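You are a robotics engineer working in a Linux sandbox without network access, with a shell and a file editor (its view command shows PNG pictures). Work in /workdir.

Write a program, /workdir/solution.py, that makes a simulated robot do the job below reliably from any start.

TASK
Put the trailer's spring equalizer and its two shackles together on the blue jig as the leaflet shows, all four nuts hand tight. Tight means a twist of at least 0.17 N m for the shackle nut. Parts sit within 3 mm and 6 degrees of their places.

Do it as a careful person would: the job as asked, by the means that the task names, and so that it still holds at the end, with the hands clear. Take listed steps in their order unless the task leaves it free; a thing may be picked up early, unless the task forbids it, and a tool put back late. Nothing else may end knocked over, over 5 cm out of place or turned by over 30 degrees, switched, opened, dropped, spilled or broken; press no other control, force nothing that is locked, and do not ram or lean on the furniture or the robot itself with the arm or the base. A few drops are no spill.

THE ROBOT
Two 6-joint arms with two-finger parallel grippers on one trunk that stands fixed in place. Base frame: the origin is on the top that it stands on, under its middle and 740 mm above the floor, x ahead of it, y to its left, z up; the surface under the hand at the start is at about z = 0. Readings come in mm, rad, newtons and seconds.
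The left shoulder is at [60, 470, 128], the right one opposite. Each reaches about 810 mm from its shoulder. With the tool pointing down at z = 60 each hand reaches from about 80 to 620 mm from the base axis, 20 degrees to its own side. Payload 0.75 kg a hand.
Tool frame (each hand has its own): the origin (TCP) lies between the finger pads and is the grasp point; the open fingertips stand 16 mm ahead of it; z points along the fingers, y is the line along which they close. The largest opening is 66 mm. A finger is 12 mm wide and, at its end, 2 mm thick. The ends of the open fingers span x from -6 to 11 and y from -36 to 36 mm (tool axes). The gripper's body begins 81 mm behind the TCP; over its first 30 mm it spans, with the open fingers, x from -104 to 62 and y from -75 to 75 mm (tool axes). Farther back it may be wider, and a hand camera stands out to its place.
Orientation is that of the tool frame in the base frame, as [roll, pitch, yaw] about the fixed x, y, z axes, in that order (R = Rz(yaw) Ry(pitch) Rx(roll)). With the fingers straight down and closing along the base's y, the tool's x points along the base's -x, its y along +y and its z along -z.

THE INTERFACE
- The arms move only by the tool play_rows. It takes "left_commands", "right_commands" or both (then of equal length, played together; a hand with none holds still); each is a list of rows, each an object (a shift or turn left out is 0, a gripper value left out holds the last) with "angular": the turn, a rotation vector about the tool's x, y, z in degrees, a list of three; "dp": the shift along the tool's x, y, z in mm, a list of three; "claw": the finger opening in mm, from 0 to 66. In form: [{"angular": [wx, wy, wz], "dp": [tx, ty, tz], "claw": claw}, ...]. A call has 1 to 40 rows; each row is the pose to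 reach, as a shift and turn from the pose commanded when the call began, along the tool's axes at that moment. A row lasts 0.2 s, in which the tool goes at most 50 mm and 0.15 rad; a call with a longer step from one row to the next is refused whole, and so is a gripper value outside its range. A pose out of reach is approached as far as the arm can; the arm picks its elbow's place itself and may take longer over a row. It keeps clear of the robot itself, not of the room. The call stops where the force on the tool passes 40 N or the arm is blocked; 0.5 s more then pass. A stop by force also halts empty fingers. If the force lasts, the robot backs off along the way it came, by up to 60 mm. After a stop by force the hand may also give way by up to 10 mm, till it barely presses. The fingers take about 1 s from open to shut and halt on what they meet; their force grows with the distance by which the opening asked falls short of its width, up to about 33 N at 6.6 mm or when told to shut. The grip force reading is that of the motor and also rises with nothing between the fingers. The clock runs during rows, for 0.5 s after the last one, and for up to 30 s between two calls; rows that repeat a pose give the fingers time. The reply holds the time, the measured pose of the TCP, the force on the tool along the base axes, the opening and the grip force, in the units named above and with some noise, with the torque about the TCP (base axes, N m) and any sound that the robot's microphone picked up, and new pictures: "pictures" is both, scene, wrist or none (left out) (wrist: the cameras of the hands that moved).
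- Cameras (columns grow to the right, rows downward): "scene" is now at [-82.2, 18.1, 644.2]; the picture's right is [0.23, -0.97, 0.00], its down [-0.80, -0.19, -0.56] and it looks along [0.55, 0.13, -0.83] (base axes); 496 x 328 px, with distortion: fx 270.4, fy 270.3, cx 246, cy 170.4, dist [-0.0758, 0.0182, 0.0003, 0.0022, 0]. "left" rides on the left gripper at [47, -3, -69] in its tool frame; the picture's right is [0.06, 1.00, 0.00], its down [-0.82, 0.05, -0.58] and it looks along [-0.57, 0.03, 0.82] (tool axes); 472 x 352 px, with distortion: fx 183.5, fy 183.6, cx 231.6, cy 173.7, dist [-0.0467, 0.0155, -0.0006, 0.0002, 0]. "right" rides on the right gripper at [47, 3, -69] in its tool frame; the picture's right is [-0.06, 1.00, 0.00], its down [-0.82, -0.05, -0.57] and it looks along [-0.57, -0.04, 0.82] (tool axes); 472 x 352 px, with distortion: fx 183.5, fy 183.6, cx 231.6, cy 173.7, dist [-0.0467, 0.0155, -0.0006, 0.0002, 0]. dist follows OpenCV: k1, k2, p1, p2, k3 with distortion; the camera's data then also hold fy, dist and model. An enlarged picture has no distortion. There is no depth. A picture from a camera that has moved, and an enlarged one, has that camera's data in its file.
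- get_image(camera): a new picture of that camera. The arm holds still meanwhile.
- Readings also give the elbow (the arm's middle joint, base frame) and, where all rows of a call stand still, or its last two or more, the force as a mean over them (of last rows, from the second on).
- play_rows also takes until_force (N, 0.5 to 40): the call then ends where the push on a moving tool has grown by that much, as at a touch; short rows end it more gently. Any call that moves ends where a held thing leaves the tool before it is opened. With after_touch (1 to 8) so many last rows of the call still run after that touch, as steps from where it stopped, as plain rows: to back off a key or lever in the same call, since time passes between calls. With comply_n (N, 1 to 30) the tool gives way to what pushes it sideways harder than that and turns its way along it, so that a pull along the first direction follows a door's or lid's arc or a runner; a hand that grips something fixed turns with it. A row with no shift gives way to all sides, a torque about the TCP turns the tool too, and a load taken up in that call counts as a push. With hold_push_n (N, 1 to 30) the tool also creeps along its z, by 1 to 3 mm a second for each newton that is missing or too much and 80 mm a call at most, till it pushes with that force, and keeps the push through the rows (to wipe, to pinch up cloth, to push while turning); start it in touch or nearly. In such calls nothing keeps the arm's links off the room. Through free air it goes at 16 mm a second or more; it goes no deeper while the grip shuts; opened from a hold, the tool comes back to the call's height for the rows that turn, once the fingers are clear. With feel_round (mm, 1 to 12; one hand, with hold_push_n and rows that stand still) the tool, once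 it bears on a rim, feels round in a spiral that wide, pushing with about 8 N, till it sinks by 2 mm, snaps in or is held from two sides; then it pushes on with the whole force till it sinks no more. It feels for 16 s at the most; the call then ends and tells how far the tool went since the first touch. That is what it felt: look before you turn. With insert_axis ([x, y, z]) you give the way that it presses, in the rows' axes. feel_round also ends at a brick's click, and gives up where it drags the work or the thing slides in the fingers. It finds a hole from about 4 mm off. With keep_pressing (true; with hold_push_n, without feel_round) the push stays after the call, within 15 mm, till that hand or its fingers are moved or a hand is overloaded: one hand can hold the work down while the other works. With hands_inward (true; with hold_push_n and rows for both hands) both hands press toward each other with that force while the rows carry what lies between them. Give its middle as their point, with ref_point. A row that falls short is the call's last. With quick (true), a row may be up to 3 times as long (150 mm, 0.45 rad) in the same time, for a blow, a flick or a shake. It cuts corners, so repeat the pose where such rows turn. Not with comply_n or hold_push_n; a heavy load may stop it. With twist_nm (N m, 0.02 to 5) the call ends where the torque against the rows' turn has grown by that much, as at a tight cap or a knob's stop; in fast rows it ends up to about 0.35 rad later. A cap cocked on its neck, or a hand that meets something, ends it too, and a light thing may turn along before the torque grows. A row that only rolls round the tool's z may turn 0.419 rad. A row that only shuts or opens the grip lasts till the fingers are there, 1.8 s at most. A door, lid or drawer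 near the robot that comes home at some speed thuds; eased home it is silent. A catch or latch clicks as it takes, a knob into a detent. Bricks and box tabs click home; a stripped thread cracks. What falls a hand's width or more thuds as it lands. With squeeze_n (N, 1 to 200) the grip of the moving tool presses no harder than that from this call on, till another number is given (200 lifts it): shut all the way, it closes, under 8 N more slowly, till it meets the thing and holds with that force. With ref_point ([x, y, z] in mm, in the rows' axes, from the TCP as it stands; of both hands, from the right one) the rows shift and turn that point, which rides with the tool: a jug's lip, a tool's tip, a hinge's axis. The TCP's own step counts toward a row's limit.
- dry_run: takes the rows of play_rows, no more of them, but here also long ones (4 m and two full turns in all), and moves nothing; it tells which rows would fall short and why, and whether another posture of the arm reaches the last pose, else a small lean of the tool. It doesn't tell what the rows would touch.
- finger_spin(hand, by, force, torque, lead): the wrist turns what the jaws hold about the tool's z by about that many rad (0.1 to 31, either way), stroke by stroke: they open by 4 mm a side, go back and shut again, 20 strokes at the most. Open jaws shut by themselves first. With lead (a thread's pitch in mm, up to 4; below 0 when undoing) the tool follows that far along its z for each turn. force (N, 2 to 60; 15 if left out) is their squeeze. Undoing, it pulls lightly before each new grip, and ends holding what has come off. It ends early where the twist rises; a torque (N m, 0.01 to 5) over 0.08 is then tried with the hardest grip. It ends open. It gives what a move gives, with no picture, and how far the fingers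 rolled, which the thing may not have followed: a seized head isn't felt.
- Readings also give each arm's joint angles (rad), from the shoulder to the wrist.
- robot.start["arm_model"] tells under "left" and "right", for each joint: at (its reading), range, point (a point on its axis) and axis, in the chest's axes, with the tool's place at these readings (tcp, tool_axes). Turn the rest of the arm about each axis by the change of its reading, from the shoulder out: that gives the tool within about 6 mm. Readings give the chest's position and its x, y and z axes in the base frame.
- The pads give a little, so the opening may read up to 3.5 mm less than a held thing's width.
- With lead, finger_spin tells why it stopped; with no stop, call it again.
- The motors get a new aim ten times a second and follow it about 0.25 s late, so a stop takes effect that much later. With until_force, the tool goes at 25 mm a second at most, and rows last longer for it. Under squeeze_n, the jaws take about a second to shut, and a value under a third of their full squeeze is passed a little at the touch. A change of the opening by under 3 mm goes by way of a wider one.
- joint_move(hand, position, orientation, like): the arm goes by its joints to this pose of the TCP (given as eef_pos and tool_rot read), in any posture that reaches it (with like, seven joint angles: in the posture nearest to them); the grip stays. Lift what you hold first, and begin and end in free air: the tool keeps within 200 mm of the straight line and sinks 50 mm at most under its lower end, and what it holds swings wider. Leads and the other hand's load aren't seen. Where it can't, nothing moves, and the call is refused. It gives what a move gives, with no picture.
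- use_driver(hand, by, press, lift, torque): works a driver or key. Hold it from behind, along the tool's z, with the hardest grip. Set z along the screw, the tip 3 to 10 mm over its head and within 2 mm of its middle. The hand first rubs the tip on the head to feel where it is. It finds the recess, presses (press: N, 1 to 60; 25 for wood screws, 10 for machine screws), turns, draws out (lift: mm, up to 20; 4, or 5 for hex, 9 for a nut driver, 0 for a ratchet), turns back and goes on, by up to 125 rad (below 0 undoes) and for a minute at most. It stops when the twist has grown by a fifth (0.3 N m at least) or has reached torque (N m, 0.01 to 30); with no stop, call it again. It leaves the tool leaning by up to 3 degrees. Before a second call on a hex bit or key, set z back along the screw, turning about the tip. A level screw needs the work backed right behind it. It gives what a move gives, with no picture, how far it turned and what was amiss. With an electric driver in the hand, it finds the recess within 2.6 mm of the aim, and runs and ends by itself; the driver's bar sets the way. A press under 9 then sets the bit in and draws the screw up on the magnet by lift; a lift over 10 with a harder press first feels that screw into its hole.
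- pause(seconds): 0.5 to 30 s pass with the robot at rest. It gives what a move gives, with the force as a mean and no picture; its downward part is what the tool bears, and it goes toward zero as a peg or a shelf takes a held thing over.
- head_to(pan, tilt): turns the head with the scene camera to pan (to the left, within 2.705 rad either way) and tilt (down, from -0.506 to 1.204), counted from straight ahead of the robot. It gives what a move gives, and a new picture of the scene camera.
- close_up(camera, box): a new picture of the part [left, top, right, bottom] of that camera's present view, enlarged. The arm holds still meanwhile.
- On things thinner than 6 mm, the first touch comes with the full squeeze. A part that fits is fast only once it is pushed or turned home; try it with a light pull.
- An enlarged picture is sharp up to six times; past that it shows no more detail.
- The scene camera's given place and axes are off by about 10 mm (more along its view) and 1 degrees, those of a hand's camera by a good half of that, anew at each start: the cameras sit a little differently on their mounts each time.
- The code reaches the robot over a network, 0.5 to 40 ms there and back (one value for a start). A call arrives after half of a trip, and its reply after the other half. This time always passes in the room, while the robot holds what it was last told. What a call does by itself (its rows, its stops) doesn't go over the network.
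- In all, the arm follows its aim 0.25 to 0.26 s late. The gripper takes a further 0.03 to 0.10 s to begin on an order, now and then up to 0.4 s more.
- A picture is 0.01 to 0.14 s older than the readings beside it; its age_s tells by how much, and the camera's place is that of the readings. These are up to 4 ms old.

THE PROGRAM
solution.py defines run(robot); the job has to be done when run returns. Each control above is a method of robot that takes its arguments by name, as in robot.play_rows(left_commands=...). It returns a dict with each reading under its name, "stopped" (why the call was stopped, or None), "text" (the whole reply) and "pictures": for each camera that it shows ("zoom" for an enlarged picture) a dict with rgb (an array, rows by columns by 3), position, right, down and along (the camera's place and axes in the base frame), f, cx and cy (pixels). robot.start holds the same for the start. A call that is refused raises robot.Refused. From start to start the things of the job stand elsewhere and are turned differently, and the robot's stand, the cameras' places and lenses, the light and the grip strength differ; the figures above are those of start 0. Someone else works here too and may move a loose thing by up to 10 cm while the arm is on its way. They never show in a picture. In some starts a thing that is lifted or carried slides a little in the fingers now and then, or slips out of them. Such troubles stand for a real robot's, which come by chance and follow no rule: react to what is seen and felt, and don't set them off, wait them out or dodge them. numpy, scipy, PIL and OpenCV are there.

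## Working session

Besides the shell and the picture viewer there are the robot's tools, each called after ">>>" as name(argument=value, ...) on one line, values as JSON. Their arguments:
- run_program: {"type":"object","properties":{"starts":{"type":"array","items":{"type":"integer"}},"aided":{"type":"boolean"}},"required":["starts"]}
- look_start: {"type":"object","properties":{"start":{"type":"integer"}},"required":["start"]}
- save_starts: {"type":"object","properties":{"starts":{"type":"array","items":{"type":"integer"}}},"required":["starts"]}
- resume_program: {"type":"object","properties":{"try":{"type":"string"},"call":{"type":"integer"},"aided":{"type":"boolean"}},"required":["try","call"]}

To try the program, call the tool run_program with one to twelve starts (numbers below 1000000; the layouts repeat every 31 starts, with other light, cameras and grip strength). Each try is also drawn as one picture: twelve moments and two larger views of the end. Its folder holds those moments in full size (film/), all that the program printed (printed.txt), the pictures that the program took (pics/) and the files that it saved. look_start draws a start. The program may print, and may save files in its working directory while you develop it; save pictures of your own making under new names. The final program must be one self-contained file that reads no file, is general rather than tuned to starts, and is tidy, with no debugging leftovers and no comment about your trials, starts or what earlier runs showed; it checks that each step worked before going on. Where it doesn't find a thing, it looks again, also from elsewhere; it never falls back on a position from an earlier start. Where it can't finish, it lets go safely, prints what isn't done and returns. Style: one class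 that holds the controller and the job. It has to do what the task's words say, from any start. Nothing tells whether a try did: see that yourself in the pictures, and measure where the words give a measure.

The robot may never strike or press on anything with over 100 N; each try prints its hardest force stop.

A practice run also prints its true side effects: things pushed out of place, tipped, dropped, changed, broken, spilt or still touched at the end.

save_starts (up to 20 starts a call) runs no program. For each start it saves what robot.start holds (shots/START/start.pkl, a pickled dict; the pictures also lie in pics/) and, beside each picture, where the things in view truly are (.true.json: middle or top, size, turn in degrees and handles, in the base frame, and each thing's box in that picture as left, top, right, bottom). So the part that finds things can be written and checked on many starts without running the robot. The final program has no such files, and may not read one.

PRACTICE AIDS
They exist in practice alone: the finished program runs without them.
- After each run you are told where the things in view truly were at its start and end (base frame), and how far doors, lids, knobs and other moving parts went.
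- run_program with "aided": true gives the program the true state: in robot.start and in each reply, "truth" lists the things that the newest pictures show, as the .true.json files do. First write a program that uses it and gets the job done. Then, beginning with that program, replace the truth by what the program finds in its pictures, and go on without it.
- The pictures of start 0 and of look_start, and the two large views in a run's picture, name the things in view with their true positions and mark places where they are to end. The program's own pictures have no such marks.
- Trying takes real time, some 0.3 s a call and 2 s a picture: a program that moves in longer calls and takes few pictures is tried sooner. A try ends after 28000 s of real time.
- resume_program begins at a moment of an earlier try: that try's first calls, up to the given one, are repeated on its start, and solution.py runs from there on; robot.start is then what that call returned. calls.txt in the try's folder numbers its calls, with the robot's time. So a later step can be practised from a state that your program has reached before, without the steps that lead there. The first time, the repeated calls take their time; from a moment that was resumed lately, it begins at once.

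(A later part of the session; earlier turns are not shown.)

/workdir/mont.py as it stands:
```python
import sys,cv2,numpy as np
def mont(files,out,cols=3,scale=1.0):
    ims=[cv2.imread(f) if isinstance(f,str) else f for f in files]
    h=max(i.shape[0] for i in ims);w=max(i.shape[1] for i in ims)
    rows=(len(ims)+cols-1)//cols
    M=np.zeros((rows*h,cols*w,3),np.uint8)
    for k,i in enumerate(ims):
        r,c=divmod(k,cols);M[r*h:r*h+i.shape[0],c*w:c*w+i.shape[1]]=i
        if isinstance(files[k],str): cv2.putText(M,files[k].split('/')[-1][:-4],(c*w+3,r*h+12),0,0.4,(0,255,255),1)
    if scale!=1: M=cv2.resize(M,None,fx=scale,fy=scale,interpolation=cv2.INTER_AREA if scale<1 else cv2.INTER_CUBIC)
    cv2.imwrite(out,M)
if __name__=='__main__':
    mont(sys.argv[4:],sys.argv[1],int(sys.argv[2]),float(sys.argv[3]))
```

```bash
cd /workdir; cat src/c_parts.py src/h_see.py; cat exp/full.py
```

```text
# ---------------------------------------------------------------- the hand, the jig and the parts
# Lengths are in mm. The jig's frame has its origin on the table under the middle of the blue plate,
# x towards the leaflet and z up.

PINCH = np.array([3.5, 0, 12])
NUT_IN_HAND = np.array([0.7, 0, 14.5])
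WIDE_OPEN = 66.0
TIGHT_TWIST = 0.3  # N m
BOARD_TOP, PLATE_TOP = 9.0, 19.0
BOLT_X, BOLT_Y, PIN_X = (10.0, -56.0), (73.0, -73.0), 50.0
LINK_PLATE, LINK_HEIGHT, HALF_SPAN = 15.0, 83.0, 33.0


def finger_section(z, side, width):
    """The four corners of a finger's cross section, in the tool's frame."""
    left, right, inner, outer = (np.interp(z, [-81, -34, 16], ends) for ends in
                                 ([-19, -18.3, -1.55], [19, 18.6, 8.55], [5, 4.5, -0.07], [25, 24.5, 1.5]))
    return np.array([(x, side * (y + width / 2), z) for x in (left, right) for y in (inner, outer)])


@lru_cache(maxsize=16)
def fingers(width):
    solids = [hull(np.concatenate([finger_section(z, side, width) for z in (16, -34, -60)]), 0.5) for side in (-1, 1)]
    form = shape(*solids)
    tips = form.edges[:, 2] > -14
    form.edges, form.creased = form.edges[tips], form.creased[tips]
    return form


@lru_cache(maxsize=16)
def hand_balls(width):
    """The hand and wrist as balls (x, y, z, radius) in the tool's frame."""
    balls = []
    for side in (-1, 1):
        for z in (16, 10, 3, -5, -14, -24, -34, -46, -58, -70):
            corners = finger_section(z, side, width)
            balls += [(*p, 0) for p in np.r_[corners, (corners[:2] + corners[2:]) / 2]]
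    balls += [(x, y, -96, 19) for x in (-18, 18) for y in (-62, -37, -12, 12, 37, 62)]
    balls += [(52, 0, -72, 15), (-50, 0, -125, 22), (-82, -11, -118, 27), (-82, 11, -118, 27)]
    return np.array(balls + [(0, 0, z, 42) for z in (-135, -170, -205)])


def ball_grid(xs, ys, zs, radius):
    return np.array([(x, y, z, radius) for x in xs for y in ys for z in zs], float)


def pin(x, low, high, radius=7.0, chamfer=1.4):
    return solid([(x, 0)], [(radius, low), (radius, high - chamfer), (radius - chamfer, high)], spacing=1.0)


def link_shape():
    ends = (-HALF_SPAN, HALF_SPAN)
    return shape(solid([(x, 0) for x in ends], [(16, 9), (16, LINK_PLATE)]),
                 *[rod(x, 0, 11.5, 0, 9) for x in ends], *[pin(x, LINK_PLATE, LINK_HEIGHT) for x in ends])


def equalizer_shape():
    """Three tubes between two thin plates, without the edges along which they merge."""
    centres = np.array([(0, BOLT_Y[0]), (0, BOLT_Y[1]), (PIN_X - BOLT_X[0], 0)])
    out = 16.1 * unit([centres[0, 1], centres[2, 0]])
    left = np.array([centres[2] + out, centres[0] + out, centres[0] - [11.35, 0]])
    core, holes = np.r_[left, left[::-1] * [1, -1]], [(x, y, 11.55) for x, y in centres]
    plates = [solid(core, [(0, z), (0, z + 3)], holes, rounded=False) for z in (-22, 19)]
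    tubes = [rod(x, y, 16.1, -22, 22, bore) for x, y, bore in holes]
    filled = solid(core, [(0, -30), (0, 30)], rounded=False)
    for body in plates + tubes:
        from_centre = norm(body.edges[:, None, :2] - centres, axis=2).min(1)
        merged = (solid_distance(filled, body.edges[:, :3]) < -0.1) & (abs(body.edges[:, 2]) > 21.9)
        body.edges = body.edges[from_centre > 16 if len(body.core) > 1 else (from_centre < 14) | ~merged]
    return shape(*plates, *tubes)


def nut_shape(chamfer=1.0):
    """A hexagon whose corners are turned off towards its round faces."""
    prism = solid(12.7 * circle(6), [(0, -6), (0, 6)], [(0, 0, 7.4)], rounded=False, spacing=1.0)
    core = rod(0, 0, 10.9, -6, 6)
    core.edges = core.edges[abs(core.edges[:, 2]) > 5.99]
    beyond = np.maximum(0, norm(prism.edges[:, :2], axis=1) - 11)
    prism.edges[:, 2] *= 1 - chamfer * beyond / 6
    return shape(prism, core)


def grips(point, width, headings, tilts=(0, 15, 30, 38, 45, 53), cost=0.0, spare=22, final=True, lying=0):
    """Ways to pinch a point of an upright or lying part from above: turned to headings, then tilted about the closing line.

    A grip that isn't final only serves to stand the part somewhere else.
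    """
    rotations = [(turn(-X * lying * DEG) @ turn(Z * a * DEG) @ turn(Y * (np.pi + tilt * DEG)), tilt)
                 for a in headings for tilt in sorted({*tilts, *np.negative(tilts)})]
    return [Record(frame=pose(rotation, point) @ pose(None, -PINCH), width=width, opening=width + spare,
                   cost=cost + (tilt / 30) ** 2, final=final) for rotation, tilt in rotations]


def kind(name, colour, form, balls, holes, turns, two_sided, ways, towing=(), lying=None, drop=0.0, speed=300.0, droop=0.0):
    """A kind of part. It looks the same after each of so many turns about z and, if two sided, upside down.

    It rests upright or tipped about x by the angle lying. It is carried at speed, makes the shoulder droop (rad)
    and is let go at the height drop over its seat. The towing grips serve where there is no room for the others.
    """
    symmetries = [pose(turn(Z * 2 * np.pi * k / turns) @ turn(X * np.pi * flip))
                  for flip in range(1 + two_sided) for k in range(turns)]
    rests = [turn(Z * yaw * DEG) for yaw in range(0, 360 // turns, 15)]
    if lying:
        rests += [turn(Z * yaw * DEG) @ turn(X * lying * DEG) for yaw in range(0, 180 if two_sided else 360, 15)]
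    return Record(name=name, colour=colour, shape=form, balls=balls, symmetries=np.array(symmetries), rests=rests,
                  grips=ways, towing=towing, drop=drop, speed=speed, droop=droop,
                  feet=np.array([(x, y, form.low[2]) for x, y in holes]))


ENDS = [(-HALF_SPAN, 0), (HALF_SPAN, 0)]
LINK = kind("link", "grey", link_shape(),
            np.r_[ball_grid((-33, 0, 33), [0], [14], 16), ball_grid((-33, 33), [0], (36, 50, 63, 76), 8)],
            ENDS, 2, False, grips((HALF_SPAN, 0, 62), 14, (90, 270)), grips((0, 6, 12), 6, (0, 180), (0, 15, 30), lying=90),
            lying=98, speed=240, droop=0.004)
BUSHING = kind("bushing", "yellow", shape(rod(0, 0, 11, -22, 22, 7.5)), ball_grid([0], [0], (-12, 0, 12), 12),
               [(0, 0)], 24, True, grips((0, 0, 8), 22, [0]), grips((0, 0, 0), 22, [90], (0, 15), lying=90), lying=90)
EQUALIZER = kind("equalizer", "grey", equalizer_shape(),
                 np.r_[ball_grid([0], np.linspace(-73, 73, 7), (-8, 8), 17), ball_grid([20], (-36, 36), (-8, 8), 17),
                       ball_grid([40], [0], (-8, 8), 17)],
                 [(0, BOLT_Y[0]), (0, BOLT_Y[1]), (PIN_X - BOLT_X[0], 0)], 1, True,
                 grips((10, 0, 15), 43, (90, 270), (0, 8, 15), spare=9),
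                 [way for y in BOLT_Y for way in grips((0, y, 14), 32, np.sign(y) * 14 + np.r_[90, 270], (0, 15, 30, 45))],
                 drop=25, speed=190, droop=0.016)
STRAP = kind("strap", "grey", shape(solid(ENDS, [(16, -3), (16, 3)], [(x, y, 7.6) for x, y in ENDS])),
             ball_grid((-42, -21, 0, 21, 42), (-10, 10), [0], 5), ENDS, 2, True,
             grips((0, 0, 0), 32, [0], (0, 15, 30)) + grips((0, 0, 2), 32, [0], (0, 15), cost=3), drop=2)
WASHER = kind("washer", "yellow", shape(rod(0, 0, 14.5, -1.5, 1.5, 8.0)), ball_grid((-8, 8), (-8, 8), [0], 4),
              [(0, 0)], 24, True,
              grips((0, 0, 0.5), 29, [0], (0, 8, 15, 30)) + grips((0, 0, 2.5), 29, [0], (0, 8), cost=3), drop=4)
NUT = kind("nut", "yellow", nut_shape(), ball_grid((-5, 5), (-5, 5), [0], 7), [(0, 0)], 6, True,
           grips((NUT_IN_HAND[0] - PINCH[0], 0, 1), 22, [0], [0]) + grips((0, 0, 1), 22, [0], final=False)
           + [way for x in (-4, 4) for way in grips((x, 0, 3), 22, [0], (0, 30), cost=4, final=False)]
           + grips((0, 0, 1), 25, [90], (38, 45, 53), cost=2, final=False),
           grips((0, 5, 0), 12, [0], (0, 15, 30), lying=90), lying=90)
KINDS = [LINK, BUSHING, EQUALIZER, STRAP, WASHER, NUT]

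JIG = shape(block(-79.6, 79.6, -104.5, 104.5, PLATE_TOP - 9, PLATE_TOP),
            block(-72.96, -48.67, -37.19, 37.19, PLATE_TOP, PLATE_TOP + 0.05),
            *[rod(x, y, 17.17, PLATE_TOP, PLATE_TOP + 6.1, 13.85) for x in BOLT_X for y in BOLT_Y],
            rod(PIN_X, 0, 15.1, PLATE_TOP, PLATE_TOP + 15.1), pin(PIN_X, PLATE_TOP + 15.1, PLATE_TOP + 67.2, 6.95, 1))
JIG_TOP = shape(JIG.solids[1], *JIG.solids[-2:])  # its label and its pin
BOARD = shape(block(-195, 135, -400, 400, BOARD_TOP - 0.5, BOARD_TOP, spacing=3))
PEGS = shape(*[rod(x, y, 5.25, BOARD_TOP, BOARD_TOP + 14) for x, y in
               ((-15, 320), (-75, 320), (-135, 320), (-155, 260), (-155, 195), (-155, 130))])
RESTS = shape(*[block(-76, -34, y - 6, y + 6, 0, 17) for y in (-165, -220, -275, -330)],
              *[block(30, 80, y - 12, y + 12, 0, 19) for y in (-175, -240)])
LEAFLET = shape(hull([(x, y, z) for x, z in ((155, 0), (300, 0), (207, 330), (300, 330)) for y in (-221, 221)], 50))
GROUND = shape(block(-195, 135, -400, 400, -20, BOARD_TOP - 3, 500), block(-900, 900, -900, 900, -200, -3, 500))
TABLE = shape(block(-80, 720, -620, 620, -1, 0, 100))
ROBOT = shape(rod(0, 0, 55, 0, 15), hull([(x - z / 4, y, z) for x, y in 30 * circle(8) for z in (0, 480)], 20),
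              *[rod(60, y, radius, 0, top) for y in (-470, 470) for radius, top in ((102, 12), (68, 150))])
ROBOT_MARGIN = shape(rod(0, 0, 75, 35, 55), *[rod(60, y, 135, 35, 55) for y in (-470, 470)])  # the arms may refuse to enter


def level(places):
    """The height of what lies under places: a rest, the jig's plate, the board or the table."""
    flat = np.asarray(places)[..., :2]
    blocks = [*RESTS.solids, JIG.solids[0], BOARD]
    return np.select([((b.low[:2] < flat) & (flat < b.high[:2])).all(-1) for b in blocks], [b.high[2] for b in blocks], 0.0)


def sunk(form, frame):
    """The point of a shape that is deepest in the ground, and how deep; below zero if it is in the air."""
    rim = apply(frame, form.edges[:, :3])
    depths = level(rim) - rim[:, 2]
    return rim[depths.argmax()], depths.max()


def seats():
    """The places of the parts in the leaflet's order, each with the height over it at which the part goes on."""
    shoulder, tips = PLATE_TOP + LINK_PLATE, PLATE_TOP + LINK_HEIGHT
    bolts, pairs = [(x, y) for x in BOLT_X for y in BOLT_Y], [(np.mean(BOLT_X), y) for y in BOLT_Y]
    steps = [(LINK, pairs, PLATE_TOP, PLATE_TOP + 6), (BUSHING, [(PIN_X, 0)], shoulder, JIG.high[2]),
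             (BUSHING, bolts, shoulder, tips), (EQUALIZER, [(BOLT_X[0], 0)], shoulder, tips),
             (STRAP, pairs, shoulder + 44, tips), (WASHER, bolts, shoulder + 50, tips), (NUT, bolts, shoulder + 53, tips)]
    frames = [(sort, pose(None, (x, y, foot - sort.shape.low[2])), top - foot)
              for sort, places, foot, top in steps for x, y in places]
    return [Record(kind=sort, frame=frame, seen=frame, entry=entry, final=True) for sort, frame, entry in frames]


def top_of(part):
    return apply(part.frame, part.kind.shape.edges[:, :3])[:, 2].max()


def coincide(part, other):
    """Whether a part takes up much of the same room as another."""
    rim = apply(inv(other.frame) @ part.frame, part.kind.shape.edges[::3, :3])
    return np.mean(shape_distance(other.kind.shape, rim) < 2.5) > 0.3


def behind_jig(part):
    """Whether a part lies where the leaflet and the growing assembly will shut it in."""
    return part.frame[0, 3] > JIG.high[0] - 15 and abs(part.frame[1, 3]) < JIG.high[1]


def misfit(part, frame):
    """How far a part is from a frame: to the side, upwards, and by which angle."""
    relative = inv(frame) @ part.frame
    cosines = abs(np.diag(relative)[[0, 2] if len(part.kind.feet) > 1 else [2]])
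    return norm(relative[:2, 3]), relative[2, 3], np.arccos(min(*cosines, 1))

    # ------------------------------------------------------------ looking

    def enlarge(self, camera, directions):
        """An enlarged picture that takes in these directions (camera axes) as far as the camera sees them."""
        lens = self.lenses[camera]
        size = np.array(np.shape(lens["rgb"])[1::-1])
        flat = directions[:, :2] / np.maximum(directions[:, 2:], 1e-3)
        pixels = np.clip(lens["f"] * flat + [lens["cx"], lens["cy"]], 0, size)
        half = size * np.clip((np.ptp(pixels, axis=0) / size).max(), 1 / 6, 1) / 2
        middle = np.clip((pixels.min(0) + pixels.max(0)) / 2, half, size - half)
        box = np.round(np.r_[middle - half, middle + half]).astype(int).tolist()
        return self.robot.close_up(camera=camera, box=box)["pictures"]["zoom"]

    def panorama(self, camera, f):
        """A wide and sharp view, put together from enlarged pictures."""
        tile = np.ptp(TABLE_SIGHT, axis=0) / (4, 3)
        boxes = [TABLE_SIGHT[0] + tile * np.add(corner, [[-0.04], [1.04]]) for corner in product(range(4), range(3))]
        return make_view(stitch([self.enlarge(camera, np.c_[box, [1, 1]]) for box in [TABLE_SIGHT] + boxes], f))

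    def look(self, arm, points, margin=8.0):
        """A hand camera's view of points, set in the jig's frame."""
        points = (np.reshape(points, (-1, 1, 3)) + margin * np.r_[np.eye(3), -np.eye(3)]).reshape(-1, 3)
        view = make_view(self.enlarge(arm.name, apply(inv(tool_of(arm) @ arm.mount), points)))
        arm.angles = angles_for(inv(arm.shoulder) @ view.frame @ inv(arm.given_mount))
        view.tool = tool_of(arm)
        view.frame, view.screens = view.tool @ arm.mount, [(fingers(round(arm.width)), view.tool, 1.0)]
        return view

    def find_jig(self):
        """Find the jig with the head camera; from then on, everything is reckoned in the jig's frame."""
        for pan, tilt in HEAD_POSES:
            self.take_readings(self.robot.head_to(pan=pan, tilt=tilt))
            wide = make_view(self.enlarge("scene", np.c_[TABLE_SIGHT, [1, 1]]))
            for place, yaw in blue_plates(wide):
                corners = apply(pose(turn(Z * yaw), place), box_corners(JIG) * 1.3)
                views = [make_view(self.enlarge("scene", apply(inv(wide.frame), corners))), wide]
                found = search(views, [(JIG, np.eye(4)), (BOARD, np.eye(4))],
                               [pose(turn(Z * (yaw + twist)), place) for twist in (0, -0.05, 0.05)],
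                               (15, 15, 15, 0.03, 0.03, 0.05), 25, 10)
                if found.score > 0.4:
                    self.head = inv(found.frame)
                    self.base = inv(pose(turn(Z * heading(found.frame[:, 0])), found.frame[:3, 3] * [1, 1, 0]))
                    for arm in self.arms:
                        arm.given_base = self.base @ arm.shoulder
                        set_model(arm, arm.model)
                    self.jig_found = True
                    return
        raise RuntimeError("the jig is not in sight")

    def sight_fingers(self, arm):
        view = self.look(arm, apply(tool_of(arm), [(4, -36, 12), (4, 36, 12)]), 14)
        view.frame, view.screens = arm.mount, []
        guesses = [pose(turn(Z * twist), arm.mount[:3, 2] * depth) for depth in (0, -5, 5, -10, 10, -15, 15)
                   for twist in (-0.015, 0.015)]
        found = search([view], [(fingers(round(arm.width)), np.eye(4))], guesses, (8, 8, 8, 0.02, 0.02, 0.03), 16, 2)
        if found.score > 0.5:
            add_sighting(arm, view, found, None)
        return found.score > 0.5

    def calibrate(self, arm):
        """Learn where an arm's tool and camera truly are, from sights of its fingers and of the jig."""
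        seen, seen_fingers = 0, False
        for twist, lean, aside, height in CALIBRATION_LOOKS:
            self.travel(arm, raised(arm, vantage(arm, np.zeros(3), height, twist, lean, aside), 140), 50)
            view = self.look(arm, box_corners(JIG), 15)
            seen_fingers = seen_fingers or self.sight_fingers(arm)
            view.frame = view.tool @ arm.mount
            rough = seen < 3
            guesses = [pose(turn(Z * a), Z * z) for z in (0, -10, 10) for a in (0, -0.05, 0.05, -0.1, 0.1)]
            found = search([view], [(JIG, np.eye(4))], guesses, (15, 15, 15, 0.08, 0.08, 0.08),
                           35 if rough else 15, 9 if rough else 5, enough=0.62)
            if found.score > 0.5:
                add_sighting(arm, view, found, motors_for(arm, view.tool))
                seen += 1
            if seen >= 6 and seen_fingers:
                arm.calibrated = True
                return
        raise RuntimeError(f"the {arm.name} hand's camera does not find the jig")

    def table_views(self):
        """Ever more views of the table: from the head, then from the hands."""
        for arm in self.arms:
            self.park(arm)
        for pan, tilt in HEAD_POSES:
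            self.take_readings(self.robot.head_to(pan=pan, tilt=tilt))
            view = self.panorama("scene", 1000)
            view.frame, view.screens = self.head @ view.frame, [(p.kind.shape, p.frame, 0.5) for p in self.parts]
            found = search([view], [(JIG, np.eye(4)), (BOARD, np.eye(4))], [np.eye(4)], (8, 8, 8, 0.02, 0.02, 0.02), 20, 6)
            if found.score > 0.4:
                view.frame = inv(found.frame) @ view.frame
            if not pan:
                self.leaflet = find_leaflet(view)
            view.screens = []
            yield view
        for arm, y, x in product(self.arms, (70, 290), (90, -90, -270)):
            if arm.calibrated:
                spot = np.array([x, np.sign(arm.base[1, 3]) * y, 0])
                self.travel(arm, self.clear_above(arm, vantage(arm, spot * [0.85, 1, 1], 290), WIDE_OPEN), WIDE_OPEN)
                yield self.look(arm, spot, 135)

    def missing(self, sort):
        return sum(seat.kind is sort for seat in self.seats) - sum(part.kind is sort for part in self.parts)

    def survey(self):
        """Find the loose parts anew, in as many views as it takes."""
        self.parts = [part for part in self.parts if part.seat or self.seat_under(part)]
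        for view in self.table_views():
            fixed = view.screens + [(JIG_TOP, np.eye(4), 0.5), (LEAFLET, self.leaflet, 0), (ROBOT, self.base, 0)]
            known = None
            while known != len(self.parts):
                known, view.screens = len(self.parts), fixed + [(p.kind.shape, p.frame, 0.5) for p in self.parts]
                found = find_parts(view, [sort for sort in KINDS if self.missing(sort)], (TABLE, self.base))
                for part in found:
                    part.merit -= 0.15 * sum(norm(part.frame[:3, 3] - place) < 15 for place in self.empty_places)
                for part in sorted(found, key=lambda option: -option.merit):
                    if part.merit > 0.8 and self.missing(part.kind) and not any(coincide(part, p) for p in self.parts):
                        self.parts.append(Record(kind=part.kind, frame=part.frame, seat=None, tight=False))
            if len(self.parts) == len(self.seats):
                break
        self.surveyed = True
def check_tight(a):
    arm=a.arms[1]; nut=min([p for p in a.parts if p.kind is NUT and p.seat],key=lambda p:p.frame[1,3]-p.frame[0,3])
    tool=tool_of(arm,a.wound_back(arm,nut)+np.eye(6)[5]*np.pi/3); a.travel(arm,a.clear_above(arm,shifted(tool,Z*20),45),45); a.straight(arm,shifted(tool,Z*3))
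    for _ in range(3): a.glide(arm,[motors_for(arm,tool)],40)
    a.grip(arm,0); q=arm.angles[5]; out=[]
    for step in [.04]*5+[-.04]*22:
        a.roll(arm,step); out.append('%d:%.2f'%((arm.angles[5]-q)*100,arm.torque))
    log('TIGHT',' '.join(out),show=True); a.grip(arm,40); a.straight(arm,shifted(tool,Z*40))
def run(robot):
    robot=Spy(robot); a=load_state(Assembler,robot,BLOB) if 'BLOB' in globals() else Assembler(robot)
    try:
        a.work()
        if not a.free_seats(): check_tight(a)
    except Exception: log(traceback.format_exc()[-500:],show=True)
    pickle.dump(robot.replies,open('replies.pkl','wb'))
```

```bash
cd /workdir; W=260 ./lg 025_start34 195 262 | head -90
```

```text
 195 322.7 settle calls 1 -> 0.66 l [70.1 138.4 41.0] w 44.10 F [3.5 -2.5 0.4] sag [0 24 5 3 3 -3]
 196 323.9 lower calls 1 -> l [69.9 138.2 36.9] w 44.10 F [-3.6 4.0 1.8] sag [0 24 5 3 3 -3]
 198 325.8 grip calls 2 -> l [69.6 137.1 37.1] w 21.30 F [4.0 -3.7 -0.2] sag [0 24 5 3 3 -3]
 200 327.9 fit#60 measure_held<w 0.84 140 [1.0 -0.2 -0.3 0.6 0.1 0.3]
 200 327.9 HELD [69.6 138.3 63.7] tilt 1.12 in [6.6 -0.3 19.4] w 21.30 true [70 138 66] 84.0 1
 200 327.9 STATE held
 201 334.2 travel calls 1 -> l [-42.8 50.8 159.0] w 21.30 F [-0.7 1.6 -2.0] sag [1 30 4 -1 4 2]
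 202 334.2 fit#61 measure_held<w 0.84 139 [0.1 -0.0 -0.1 0.3 0.0 0.4]
 202 334.2 HELD [-43.1 51.9 150.9] tilt 0.44 in [6.7 -0.3 19.3] w 21.30 true [-44 52 152] 97.0 1
 203 334.2 fit#62 sight_seat<put_on 0.93 192 [-0.0 -0.2 1.3 0.1 -0.0 -0.0]
 204 334.2 fit#63 measure<sight_seat 0.62 275 [0.8 -0.4 -0.1 -0.3 0.1 0.2]
 206 339.7 settle calls 1 -> 0.77 l [-54.7 72.5 143.7] w 21.30 F [0.1 0.4 -0.5] sag [0 24 7 0 1 1]
 207 341.4 lower calls 1 -> l [-54.4 72.1 125.1] w 21.30 F [-3.2 5.8 0.4] sag [0 24 7 0 1 1]
 208 341.4 fit#64 measure_held<w 0.79 139 [-0.0 -0.0 0.0 0.0 -0.1 0.4]
 208 341.4 HELD [-54.8 73.3 116.9] tilt 0.49 in [6.7 -0.3 19.4] w 21.30 true [-55 74 118] 98.0 1
 208 341.4 slip_over calls 4 -> True l [-54.0 72.4 124.8] w 21.30 F [-3.2 5.8 0.4] sag [0 24 7 0 1 1]
 209 344.0 straight calls 1 -> l [-54.7 72.0 64.0] w 21.30 F [-3.7 4.1 -3.9] sag [0 24 7 0 1 1]
 210 345.2 grip calls 1 -> l [-54.5 72.1 64.2] w 33.30 F [-3.8 6.9 -3.0] sag [0 24 7 0 1 1]
 211 347.1 straight calls 1 -> l [-54.4 72.0 119.7] w 33.30 F [3.6 -6.9 1.7] sag [0 24 7 0 1 1]
 211 347.1 release calls 2 -> l [-54.4 72.0 119.7] w 33.30 F [3.6 -6.9 1.7] sag [0 24 7 0 1 1]
 213 349.0 fit#65 measure<check_seat 0.76 96 [-0.1 0.5 -1.3 -0.2 -0.1 0.0]
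 213 349.0 SEAT bushing True True [0.9 1.4 -0.6] [0.5 -1.3 0.2] true [-55 75 56] 98.0 0
 213 349.0 STATE advance
 213 349.0 PLAN equalizer left [61.0 255.4 30.9] -> [-170.0 0.0 31.0] stopover tilt 8.00 cost 3.70
 214 353.4 travel calls 1 -> l [73.8 244.5 86.3] w 66.00 F [5.8 -3.6 1.2] sag [1 30 3 1 2 -1]
 215 353.4 fit#66 measure<locate 0.87 245 [-2.8 0.3 -2.2 -0.9 0.1 -0.2]
 215 353.4 fit#67 measure<locate 0.87 245 [-2.8 0.3 -2.2 -1.0 0.0 -0.2]
 215 353.4 LOCATED [78.2 255.7 28.7] tilt 0.81 true [80 255 31] -90.0 0
 216 355.4 settle calls 0 -> 0.79 l [68.4 255.4 65.7] w 51.90 F [1.8 -1.9 0.3] sag [1 26 3 0 3 0]
 217 356.7 straight calls 1 -> l [68.8 255.5 47.0] w 51.90 F [4.2 -2.9 -0.4] sag [1 26 3 0 1 1]
 217 356.7 settle calls 0 -> 0.19 l [68.8 255.5 47.0] w 51.90 F [4.2 -2.9 -0.4] sag [1 26 3 0 1 1]
 218 357.8 lower calls 1 -> l [67.7 256.0 42.8] w 51.90 F [-6.7 5.0 0.4] sag [1 26 3 0 1 1]
 220 359.8 grip calls 2 -> l [67.6 256.0 42.9] w 42.00 F [5.3 -2.5 -0.1] sag [1 26 3 0 1 1]
 222 361.7 fit#68 measure_held<w 0.85 165 [-0.6 -0.2 -1.2 0.4 -0.2 0.1]
 222 361.7 HELD [77.3 256.4 69.8] tilt 0.70 in [5.0 -10.3 25.5] w 42.00 true [79 256 72] -90.0 0
 222 361.7 STATE held
 223 371.0 ! play_rows stopped in row 40 (left hand): the force on the tool passed its limit at 40 N (the readings are from after the stop); the commanded pose is now the measured one ['stops so far: 1, the hardest at 40 N', 'stopped in row 40 (left hand): the
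 223 371.0 Setback: the left arm did not get there (stopped in row 40 (left hand): the force on the tool passed its limit at 40 N (the readings are from after th
 223 371.0 STATE advance
 224 372.6 ! pause None ['stops so far: 1, the hardest at 40 N']
 225 373.9 ! play_rows None ['stops so far: 1, the hardest at 40 N']
 225 373.9 straight calls 1 -> l [-162.8 4.3 120.0] w 42.00 F [6.7 -22.1 -4.8] sag [1 41 4 2 1 -1]
 226 374.6 ! joint_move None ['stops so far: 1, the hardest at 40 N']
 226 374.6 STATE held
 227 377.0 ! play_rows stopped in row 6 (left hand): the force on the tool passed its limit at 40 N (the readings are from after the stop); the commanded pose is now the measured one ['stops so far: 2, the hardest at 40 N', 'stopped in row 6 (left hand): the f
 227 377.0 Setback: the left arm did not get there (stopped in row 6 (left hand): the force on the tool passed its limit at 40 N (the readings are from after the
 227 377.0 STATE advance
 228 378.5 ! pause None ['stops so far: 2, the hardest at 40 N']
 229 380.1 ! play_rows stopped in row 4 (left hand): the force on the tool passed its limit at 40 N (the readings are from after the stop); the commanded pose is now the measured one ['stops so far: 3, the hardest at 40 N', 'stopped in row 4 (left hand): the f
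 229 380.1 Setback: the left arm did not get there (stopped in row 4 (left hand): the force on the tool passed its limit at 40 N (the readings are from after the
 229 380.1 STATE advance
 230 381.6 ! pause None ['stops so far: 3, the hardest at 40 N']
 231 382.9 ! play_rows None ['stops so far: 3, the hardest at 40 N']
 231 382.9 straight calls 1 -> l [-164.6 11.6 80.8] w 42.00 F [-0.4 -0.7 -11.5] sag [1 41 4 2 1 -1]
 232 383.7 ! joint_move None ['stops so far: 3, the hardest at 40 N']
 232 383.7 STATE held
 233 386.0 ! play_rows stopped in row 5 (left hand): the force on the tool passed its limit at 40 N (the readings are from after the stop); the commanded pose is now the measured one ['stops so far: 4, the hardest at 40 N', 'stopped in row 5 (left hand): the f
 233 386.0 Setback: the left arm did not get there (stopped in row 5 (left hand): the force on the tool passed its limit at 40 N (the readings are from after the
 233 386.0 STATE advance
 234 387.5 ! pause None ['stops so far: 4, the hardest at 40 N']
 235 388.5 ! play_rows stopped in row 3 (left hand): the force on the tool passed its limit at 40 N (the readings are from after the stop); the commanded pose is now the measured one ['stops so far: 5, the hardest at 40 N', 'stopped in row 3 (left hand): the f
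 235 388.5 Setback: the left arm did not get there (stopped in row 3 (left hand): the force on the tool passed its limit at 40 N (the readings are from after the
 235 388.5 STATE advance
 236 390.1 ! pause None ['stops so far: 5, the hardest at 40 N']
 237 391.4 ! play_rows None ['stops so far: 5, the hardest at 40 N']
 237 391.4 straight calls 1 -> l [-164.5 11.5 53.7] w 42.00 F [10.5 -33.8 -6.5] sag [1 41 4 2 1 -1]
 238 392.1 ! joint_move None ['stops so far: 5, the hardest at 40 N']
 238 392.1 STATE held
 239 394.8 ! play_rows stopped in row 8 (left hand): the force on the tool passed its limit at 40 N (the readings are from after the stop); the commanded pose is now the measured one ['stops so far: 6, the hardest at 40 N', 'stopped in row 8 (left hand): the f
 239 394.8 Setback: the left arm did not get there (stopped in row 8 (left hand): the force on the tool passed its limit at 40 N (the readings are from after the
 239 394.8 STATE advance
 240 396.3 ! pause None ['stops so far: 6, the hardest at 40 N']
 241 397.6 ! play_rows None ['stops so far: 6, the hardest at 40 N']
 241 397.6 straight calls 1 -> l [-160.0 20.7 118.7] w 42.00 F [3.5 -13.4 -7.6] sag [1 41 4 2 1 -1]
 242 398.4 ! joint_move None ['stops so far: 6, the hardest at 40 N']
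 242 398.4 STATE held
 243 401.0 ! play_rows stopped in row 7 (left hand): the force on the tool passed its limit at 40 N (the readings are from after the stop); the commanded pose is now the measured one ['stops so far: 7, the hardest at 40 N', 'stopped in row 7 (left hand): the f
 243 401.0 Setback: the left arm did not get there (stopped in row 7 (left hand): the force on the tool passed its limit at 40 N (the readings are from after the
 243 401.0 STATE advance
 244 402.6 ! pause None ['stops so far: 7, the hardest at 40 N']
 245 403.9 ! play_rows None ['stops so far: 7, the hardest at 40 N']
 245 403.9 straight calls 1 -> l [-158.0 25.5 165.1] w 42.00 F [8.2 -25.3 2.5] sag [1 41 4 2 1 -1]
 246 404.6 ! joint_move None ['stops so far: 7, the hardest at 40 N']
 246 404.6 STATE held
 247 406.3 ! play_rows stopped in row 4 (left hand): the force on the tool passed its limit at 40 N (the readings are from after the stop); the commanded pose is now the measured one ['stops so far: 8, the hardest at 40 N', 'stopped in row 4 (left hand): the f
 247 406.3 Setback: the left arm did not get there (stopped in row 4 (left hand): the force on the tool passed its limit at 40 N (the readings are from after the
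 247 406.3 STATE advance
 248 407.8 ! pause None ['stops so far: 8, the hardest at 40 N']
 249 409.2 ! play_rows None ['stops so far: 8, the hardest at 40 N']
 249 409.2 straight calls 1 -> l [-158.7 28.3 167.5] w 42.00 F [6.2 -19.6 1.6] sag [1 41 4 2 1 -1]
```

```bash
cd /workdir; W=330 ./lg 025_start36 75 135 "PLAN|Setback|!|LOCATED|travel|straight" | head -40
```

```text
 78 139.8 straight calls 1 -> r [10.0 -73.1 80.8] w 13.70 F [-7.3 -9.5 -7.2] sag [0 28 8 -1 -1 0]
 80 143.6 straight calls 1 -> r [10.3 -73.1 119.0] w 25.80 F [5.2 6.9 2.4] sag [0 24 8 -1 -1 0]
 82 145.3 PLAN link left [-238.2 335.7 18.2] -> [-23.0 73.0 19.0] tilt 53.00 cost 10.79
 83 151.2 travel calls 1 -> r [-30.4 -436.0 273.0] w 65.80 F [-1.8 -0.5 0.7] sag [0 17 8 -2 -1 1]
 84 159.0 travel calls 2 -> l [-378.6 351.5 64.1] w 65.80 F [-1.3 -0.2 -5.1] sag [0 17 6 -1 0 2]
 85 159.0 LOCATED [-278.2 348.5 12.0] tilt 82.51 true [-277 350 12] 162.0 98
 86 161.4 ! play_rows None ["left hand out of reach, approached as far as the arm can: row 9 (row 9: the arm would meet the robot's body; short by 5.0 mm and 0.0 rad)"]
 86 161.4 Setback: the left arm did not get there (out of reach).
 88 164.3 straight calls 1 -> l [-320.0 323.6 84.4] w 35.80 F [4.0 0.9 -0.8] sag [0 17 6 -1 0 2]
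 90 172.4 travel calls 1 -> l [-28.3 508.8 264.3] w 35.80 F [5.4 0.4 0.5] sag [1 21 6 -1 1 1]
 104 173.4 PLAN link left [-238.2 335.6 18.2] -> [-23.0 73.0 19.0] tilt 53.00 cost 12.56
 105 199.8 travel calls 1 -> l [-340.1 337.2 64.7] w 65.80 F [-4.1 -2.9 -4.5] sag [1 18 6 -2 -1 2]
 106 199.8 LOCATED [-278.5 348.6 11.8] tilt 82.36 true [-277 350 12] 162.0 98
 107 201.1 ! play_rows None ["left hand out of reach, approached as far as the arm can: row 3 (row 3: the arm would meet the robot's body; short by 6.0 mm and 0.0 rad)"]
 107 201.1 Setback: the left arm did not get there (out of reach).
 109 203.9 straight calls 1 -> l [-328.6 329.2 84.4] w 35.80 F [2.4 0.2 1.3] sag [1 18 6 -2 -1 2]
 111 212.1 travel calls 1 -> l [-29.1 507.7 264.8] w 35.80 F [-0.3 0.9 -5.8] sag [1 19 6 -2 0 3]
 125 213.1 PLAN link left [-238.2 335.7 18.2] -> [-23.0 73.0 19.0] tilt 53.00 cost 13.25
 126 238.3 travel calls 1 -> l [-379.3 351.6 64.8] w 65.80 F [1.7 1.5 -6.0] sag [0 18 6 -2 -1 3]
 127 238.3 LOCATED [-277.9 348.5 12.3] tilt 82.48 true [-277 350 12] 162.0 98
 128 240.7 ! play_rows None ["left hand out of reach, approached as far as the arm can: row 9 (row 9: the arm would meet the robot's body; short by 5.0 mm and 0.0 rad)"]
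 128 240.7 Setback: the left arm did not get there (out of reach).
 130 243.6 straight calls 1 -> l [-319.5 324.4 84.1] w 35.80 F [2.6 1.1 -0.4] sag [0 18 6 -2 -1 3]
 132 251.7 travel calls 1 -> l [-27.6 508.3 263.0] w 35.80 F [1.2 -0.8 -4.3] sag [1 24 7 -3 -1 1]
```

```bash
cd /workdir; cat dev.py | head -120; cat build.py | head -120
```

```text
import glob,pickle,time,sys
_src=''.join(open(f).read() for f in sorted(glob.glob('/workdir/src/[a-y]_*.py')))
exec(compile(_src,'/workdir/all.py','exec')); open('/workdir/all.py','w').write(_src)
from mont import mont
np.set_printoptions(precision=2,suppress=True,linewidth=170)
def draw(view,items,scale=2,screens=None,gain=1.0):
    im=cv2.resize(np.clip(view.rgb[...,::-1]*gain,0,255).astype(np.uint8),None,fx=scale,fy=scale,interpolation=cv2.INTER_CUBIC)
    for k,(form,fr,*col) in enumerate(items):
        _,px,_=outline(view,form,fr,view.screens if screens is None else screens)
        for u,v in (px+0.5)*scale-0.5:
            im[int(round(v)),int(round(u))]=col[0] if col else (0,0,255)
    return im
def shape_ba(make,par,obs,iters=5,reach=1.5,fixed=(),spread=(5,5,5,.05,.05,.05),verbose=True,psig=1.0):
    """obs: list of Record(views, frame); make(**par)->shape. Edge counts must not depend on par: nearest-sample matching is used."""
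    from scipy.spatial import cKDTree
    names=[k for k in par if k not in fixed]
    for it in range(iters):
        S=make(**par); Ss=[make(**{**par,k:par[k]+0.01}) for k in names]
        D=[]
        for s2 in Ss:
            if len(s2.edges)==len(S.edges): D.append((s2.edges[:,:3]-S.edges[:,:3])/0.01)
            else:
                j=cKDTree(np.c_[s2.edges[:,:3],s2.edges[:,3:]*20]).query(np.c_[S.edges[:,:3],S.edges[:,3:]*20])[1]
                d=s2.edges[j,:3]-S.edges[:,:3]; d-=S.edges[:,3:6]*np.sum(d*S.edges[:,3:6],1)[:,None]; D.append(d/0.01)
        D=np.array(D); tree=cKDTree(S.edges[:,:3])
        H=np.eye(len(names))/psig**2; g=np.zeros(len(names)); sc=[]
        for o in obs:
            r=fit(o.views,[(S,np.eye(4))],o.frame,getattr(o,'spread',spread),reach,rounds=2,expected=getattr(o,'expected',None)); o.frame=r.frame; o.score=r.score; sc.append(r.score)
            A=np.zeros((6+len(names),)*2); b=np.zeros(6+len(names)); A[:6,:6]=np.diag(1/np.square(getattr(o,'spread',spread)))
            if hasattr(o,'expected'): b[:6]=A[:6,:6]@gap(o.frame,o.expected)
            for v in o.views:
                P,px,n=outline(v,S,o.frame,v.screens)
                if len(P)<5: continue
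                scale=v.f/((P-v.frame[:3,3])@v.frame[:3,2])
                sl=np.c_[n,-np.sum(n*(px-v.centre),1)/v.f]@v.frame[:3,:3].T*scale[:,None]
                idx=tree.query(apply(inv(o.frame),P))[1]
                J=np.c_[sl,np.cross(P-o.frame[:3,3],sl),np.einsum('kij,ij->ik',D[:,idx],sl@o.frame[:3,:3])]
                span=np.clip(reach*np.median(scale),2.5,30)
                off,w=edges_near(v,px,n,span); wd=np.maximum(span*0.35,np.maximum(.6,.12*scale))
                be=w*np.exp(-.5*(off/wd[:,None])**2); tot=be.sum(1)+1e-9; tr=tot/(tot+.25)/(3*wd)**2
                A+=J.T@(J*tr[:,None]); b+=J.T@(tr*(be*off).sum(1)/tot)
            K=A[6:,:6]@inv(A[:6,:6]); H+=A[6:,6:]-K@A[:6,6:]; g+=b[6:]-K@b[:6]
        d=np.linalg.solve(H,g)*1.3
        for k,x in zip(names,d): par[k]+=x
    if verbose: print('score %.2f'%np.mean(sc),{k:(round(float(par[k]),2),round(float(s),2)) for k,s in zip(names,np.sqrt(np.diag(inv(H))))})
    return par
def state(run,n):
    import io,zlib
    class U(pickle.Unpickler):
        def persistent_load(s,n): return next(k for k in KINDS if k.name==n)
    ns=sorted(int(f.split('/')[-1][:-4]) for f in glob.glob(f'/workdir/runs/{run}/state/*.pkl')); n=max(k for k in ns if k<=n)
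    a=Assembler.__new__(Assembler); vars(a).update(U(io.BytesIO(zlib.decompress(open(f'/workdir/runs/{run}/state/{n}.pkl','rb').read()))).load()); return a
import sys,glob,base64,zlib,dis,builtins,re
src=''.join(open(f).read() for f in sorted(glob.glob('/workdir/src/[a-y]*.py' if len(sys.argv)>1 else '/workdir/src/*.py')))
if len(sys.argv)>1:
    src+=open('/workdir/exp/devhooks.py').read()
    if len(sys.argv)>2: src+='BLOB=%r\n'%base64.b64encode(zlib.compress(open(sys.argv[2],'rb').read()))
    src+=open(sys.argv[1]).read()
code=compile(src,'solution.py','exec')
def walk(c):
    yield c
    for k in c.co_consts:
        if hasattr(k,'co_code'): yield from walk(k)
defined={i.argval for i in dis.get_instructions(code) if i.opname in('STORE_NAME','STORE_GLOBAL')}|set(dir(builtins))
used={i.argval for c in walk(code) for i in dis.get_instructions(c) if i.opname in('LOAD_GLOBAL',)}
if used-defined: print('UNDEFINED',used-defined)
attrs=set(re.findall(r'self\.(\w+)\(',src))-set(re.findall(r'    def (\w+)',src))
if attrs: print('NO METHOD',attrs)
open('/workdir/solution.py','w').write(src)
```

```bash
cd /workdir; ls exp; cat exp/plans.py; cat exp/fake.py | head -150
```

```text
aims.py
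base.py
calls.py
collect.py
ctl.py
ctl2.py
ctl3.py
devhooks.py
dry.py
dry2.py
fake.py
fing.py
fing2.py
fingers.pkl
fric.py
full.py
hooktest.py
jig1.py
jig2.py
jigobs.pkl
kin1.py
lag.py
leaf.py
masks.py
pano.py
parts.py
parts2.py
plans.py
play.py
r15.py
rand.py
surv.py
surv2.py
t1.py
t2.py
t3.py
t4.py
t5.py
t6.py
t7.py
v1.py
v2.py
import sys,json
from dev import *
KIND={'link':LINK,'bushing':BUSHING,'equalizer':EQUALIZER,'strap':STRAP,'washer':WASHER,'nut':NUT}
def things_of(s):
    out=[]
    for f in sorted(glob.glob(f'shots/{s}/pics/*.true.json')):
        d=json.load(open(f)); d=d if isinstance(d,list) else d['things']
        for t in d:
            if t['name'].split()[-1] in KIND and not any(norm(np.array(t['centre'])-o['centre'])<2 for o in out): out.append(t)
    return out
def world(s):
    st=pickle.load(open(f'shots/{s}/start.pkl','rb')); a=Assembler(Record(start=st)); things=things_of(s)
    J=np.array(max([t['centre'] for t in things if 'strap' in t['name']],key=lambda c:c[1]))*[1,1,0]+[-55,175,0]
    a.base=pose(None,-J)
    for arm in a.arms: arm.given_base=a.base@arm.shoulder; set_model(arm,np.zeros(15)); arm.angles=PARKED.copy()
    for t in things:
        k=KIND[t['name'].split()[-1]]; R=turn(Z*(t['yaw']+(90 if k is not NUT else 0))*DEG)@turn(X*t['tilt']*DEG)
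        a.parts.append(Record(kind=k,seat=None,frame=pose(R,np.array(t['centre'])-J)@pose(None,{'link':[0,0,-41.5],'equalizer':[-20,0,0]}.get(k.name,[0,0,0]))))
    return a,J
if __name__=='__main__':
  for s in map(int,sys.argv[1:]):
    a,J=world(s); S=seats(); out=[]; t0=time.time()
    for k in KIND.values():
        for it in range(14):
            free=[x for x in S if x.kind is k and not any(p.seat is x for p in a.parts)]; loose=[p for p in a.parts if p.kind is k and not p.seat]
            if not free or not loose: break
            plan=a.choose(free,[a.takings(p,p.frame) for p in loose])
            if plan.seat is None: out.append('FAIL %s %s'%(k.name,[(p.frame[:3,3]+J).round().astype(int).tolist() for p in loose])); break
            out.append('%s%s%d%s:%.0f'%(k.name[0].upper(),plan.arm.name[0],round(angle_between(plan.grip.frame[:3,2],-Z)/DEG),'' if plan.seat.final else '*',plan.cost))
            if k is LINK and plan.start[2,2]<.5:
                plan.part.frame=plan.start; plan.arm.held=plan.part; plan.arm.in_hand=inv(plan.grip.frame); a.glide=lambda arm,c,*x,**y:out.append('(arc %d)'%(len(c)-1)); a.measure_held=lambda arm:False; a.tip_up(plan.arm); plan.arm.held=None
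            plan.part.frame=plan.seat.frame; plan.part.seat=plan.seat if plan.seat.final else None
    print(s,J[:2].astype(int),'%.0fs'%(time.time()-t0),' '.join(out))
import dev, copy
from collections import Counter
from plans import *
def trial(s,p):
    rng=np.random.default_rng(s); w,J=world(s); st=w.robot.start; T=w.parts
    while sum(x.kind is NUT for x in T)<4: T.append(Record(kind=NUT,seat=None,frame=pose(None,(-150,-100-45*len(T)%200,15))))
    for x in T: x.tight=False
    class R:
        class Refused(Exception): pass
        start=st; q={'left':w.arms[0].aim.copy(),'right':w.arms[1].aim.copy()}; width={'left':66,'right':66}; want=20; torque=0; t=0; n=0
        def reply(s,stopped=None):
            r={'stopped':stopped,'text':''}; s.n+=1
            for k in s.q:
                f=pose(None,SHOULDERS[k])@tool_at(s.q[k]+USUAL_SAG); r.update({k+'_tool_rot':Rotation.from_matrix(f[:3,:3]).as_euler('xyz'),k+'_eef_pos':f[:3,3],k+'_width':s.width[k],k+'_ft_force':[0,0,0],k+'_ft_torque':[0,0,s.torque]})
            return r
        def play_rows(s,left_commands=None,right_commands=None,twist_nm=None,quick=False):
            k='left' if left_commands else 'right'; rows=left_commands or right_commands; t0=tool_at(s.q[k]); last=np.eye(4); arm=a.arms[k=='right']; s.t+=.2*len(rows)+.5
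            stop=rng.integers(len(rows)) if rng.random()<p else -1
            for i,r in enumerate(rows):
                f=pose(turn(np.array(r['angular'])*DEG),r['dp']); g=gap(last,f); last=f
                if norm(g[:3])>50*(1+2*quick) or norm(g[3:])>.15*(1+2*quick): print('LONG ROW',g,quick); raise s.Refused('long')
                if 'claw' in r and not (r['claw']==0 and s.width[k]==0): s.width[k]=r['claw'] or s.want
                s.q[k]=angles_for(t0@f)
                if i==stop:
                    if arm.held and rng.random()<.5: s.width[k]=0
                    return s.reply('force')
            s.torque=0
            if arm.held and arm.held.kind is NUT:
                z=(tool_of(arm)@arm.in_hand)[2,3]
                if twist_nm: arm.in_hand=shifted(arm.in_hand,Z*1.2)
                if z<94.5:
                    s.torque=.4
                    if twist_nm: s.q[k]=angles_for(t0); return s.reply('the torque grew')
            return s.reply()
        def joint_move(s,hand,position,orientation): s.q[hand]=angles_for(inv(pose(None,SHOULDERS[hand]))@pose(Rotation.from_euler('xyz',orientation).as_matrix(),position)); return s.reply()
        def pause(s,seconds): return s.reply()
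        def head_to(s,**k): return s.reply()
        def close_up(s,camera,box):
            L=dict(st['pictures'][camera]); L['rgb']=np.zeros((12,12,3),np.uint8)
            if camera!='scene':
                arm=a.arms[camera=='right']; f=arm.shoulder@tool_at(s.q[camera]+USUAL_SAG)@arm.given_mount; L.update(position=f[:3,3],right=f[:3,0],down=f[:3,1],along=f[:3,2])
            return {'pictures':{'zoom':L}}
    r=R(); a=Assembler(r)
    dev.search=lambda v,m,g,*x,**k: Record(frame=g[0],score=.8 if rng.random()>3*p else .2,count=100,information=np.eye(6)*10)
    dev.blue_plates=lambda v:[(J,0)]; dev.find_leaflet=lambda v:np.eye(4)
    dev.find_parts=lambda v,sorts,t:[Record(kind=x.kind,frame=x.frame,merit=1.3) for x in T if any(x.kind is k for k in sorts) and not any(norm(x.frame[:3,3]-o.frame[:3,3])<5 for o in a.parts)]
    th=a.take_hold; out=[]
    def take(plan): r.want=plan.grip.width-1; out.append('%s%s%s'%(plan.part.kind.name[0].upper(),plan.arm.name[0],'~' if not hasattr(plan,'seat') else '' if plan.seat.final else '*')); th(plan)
    a.take_hold=take; t0=time.time(); msgs=[]; dev.print=lambda *x:msgs.append(' '.join(x)); a.work()
    print(s,'cpu %.0f sim %.0f calls %d'%(time.time()-t0,r.t,r.n),' '.join(out),dict(Counter(m[:45] for m in msgs)))
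for s in sys.argv[2:]: trial(int(s),float(sys.argv[1]))
```

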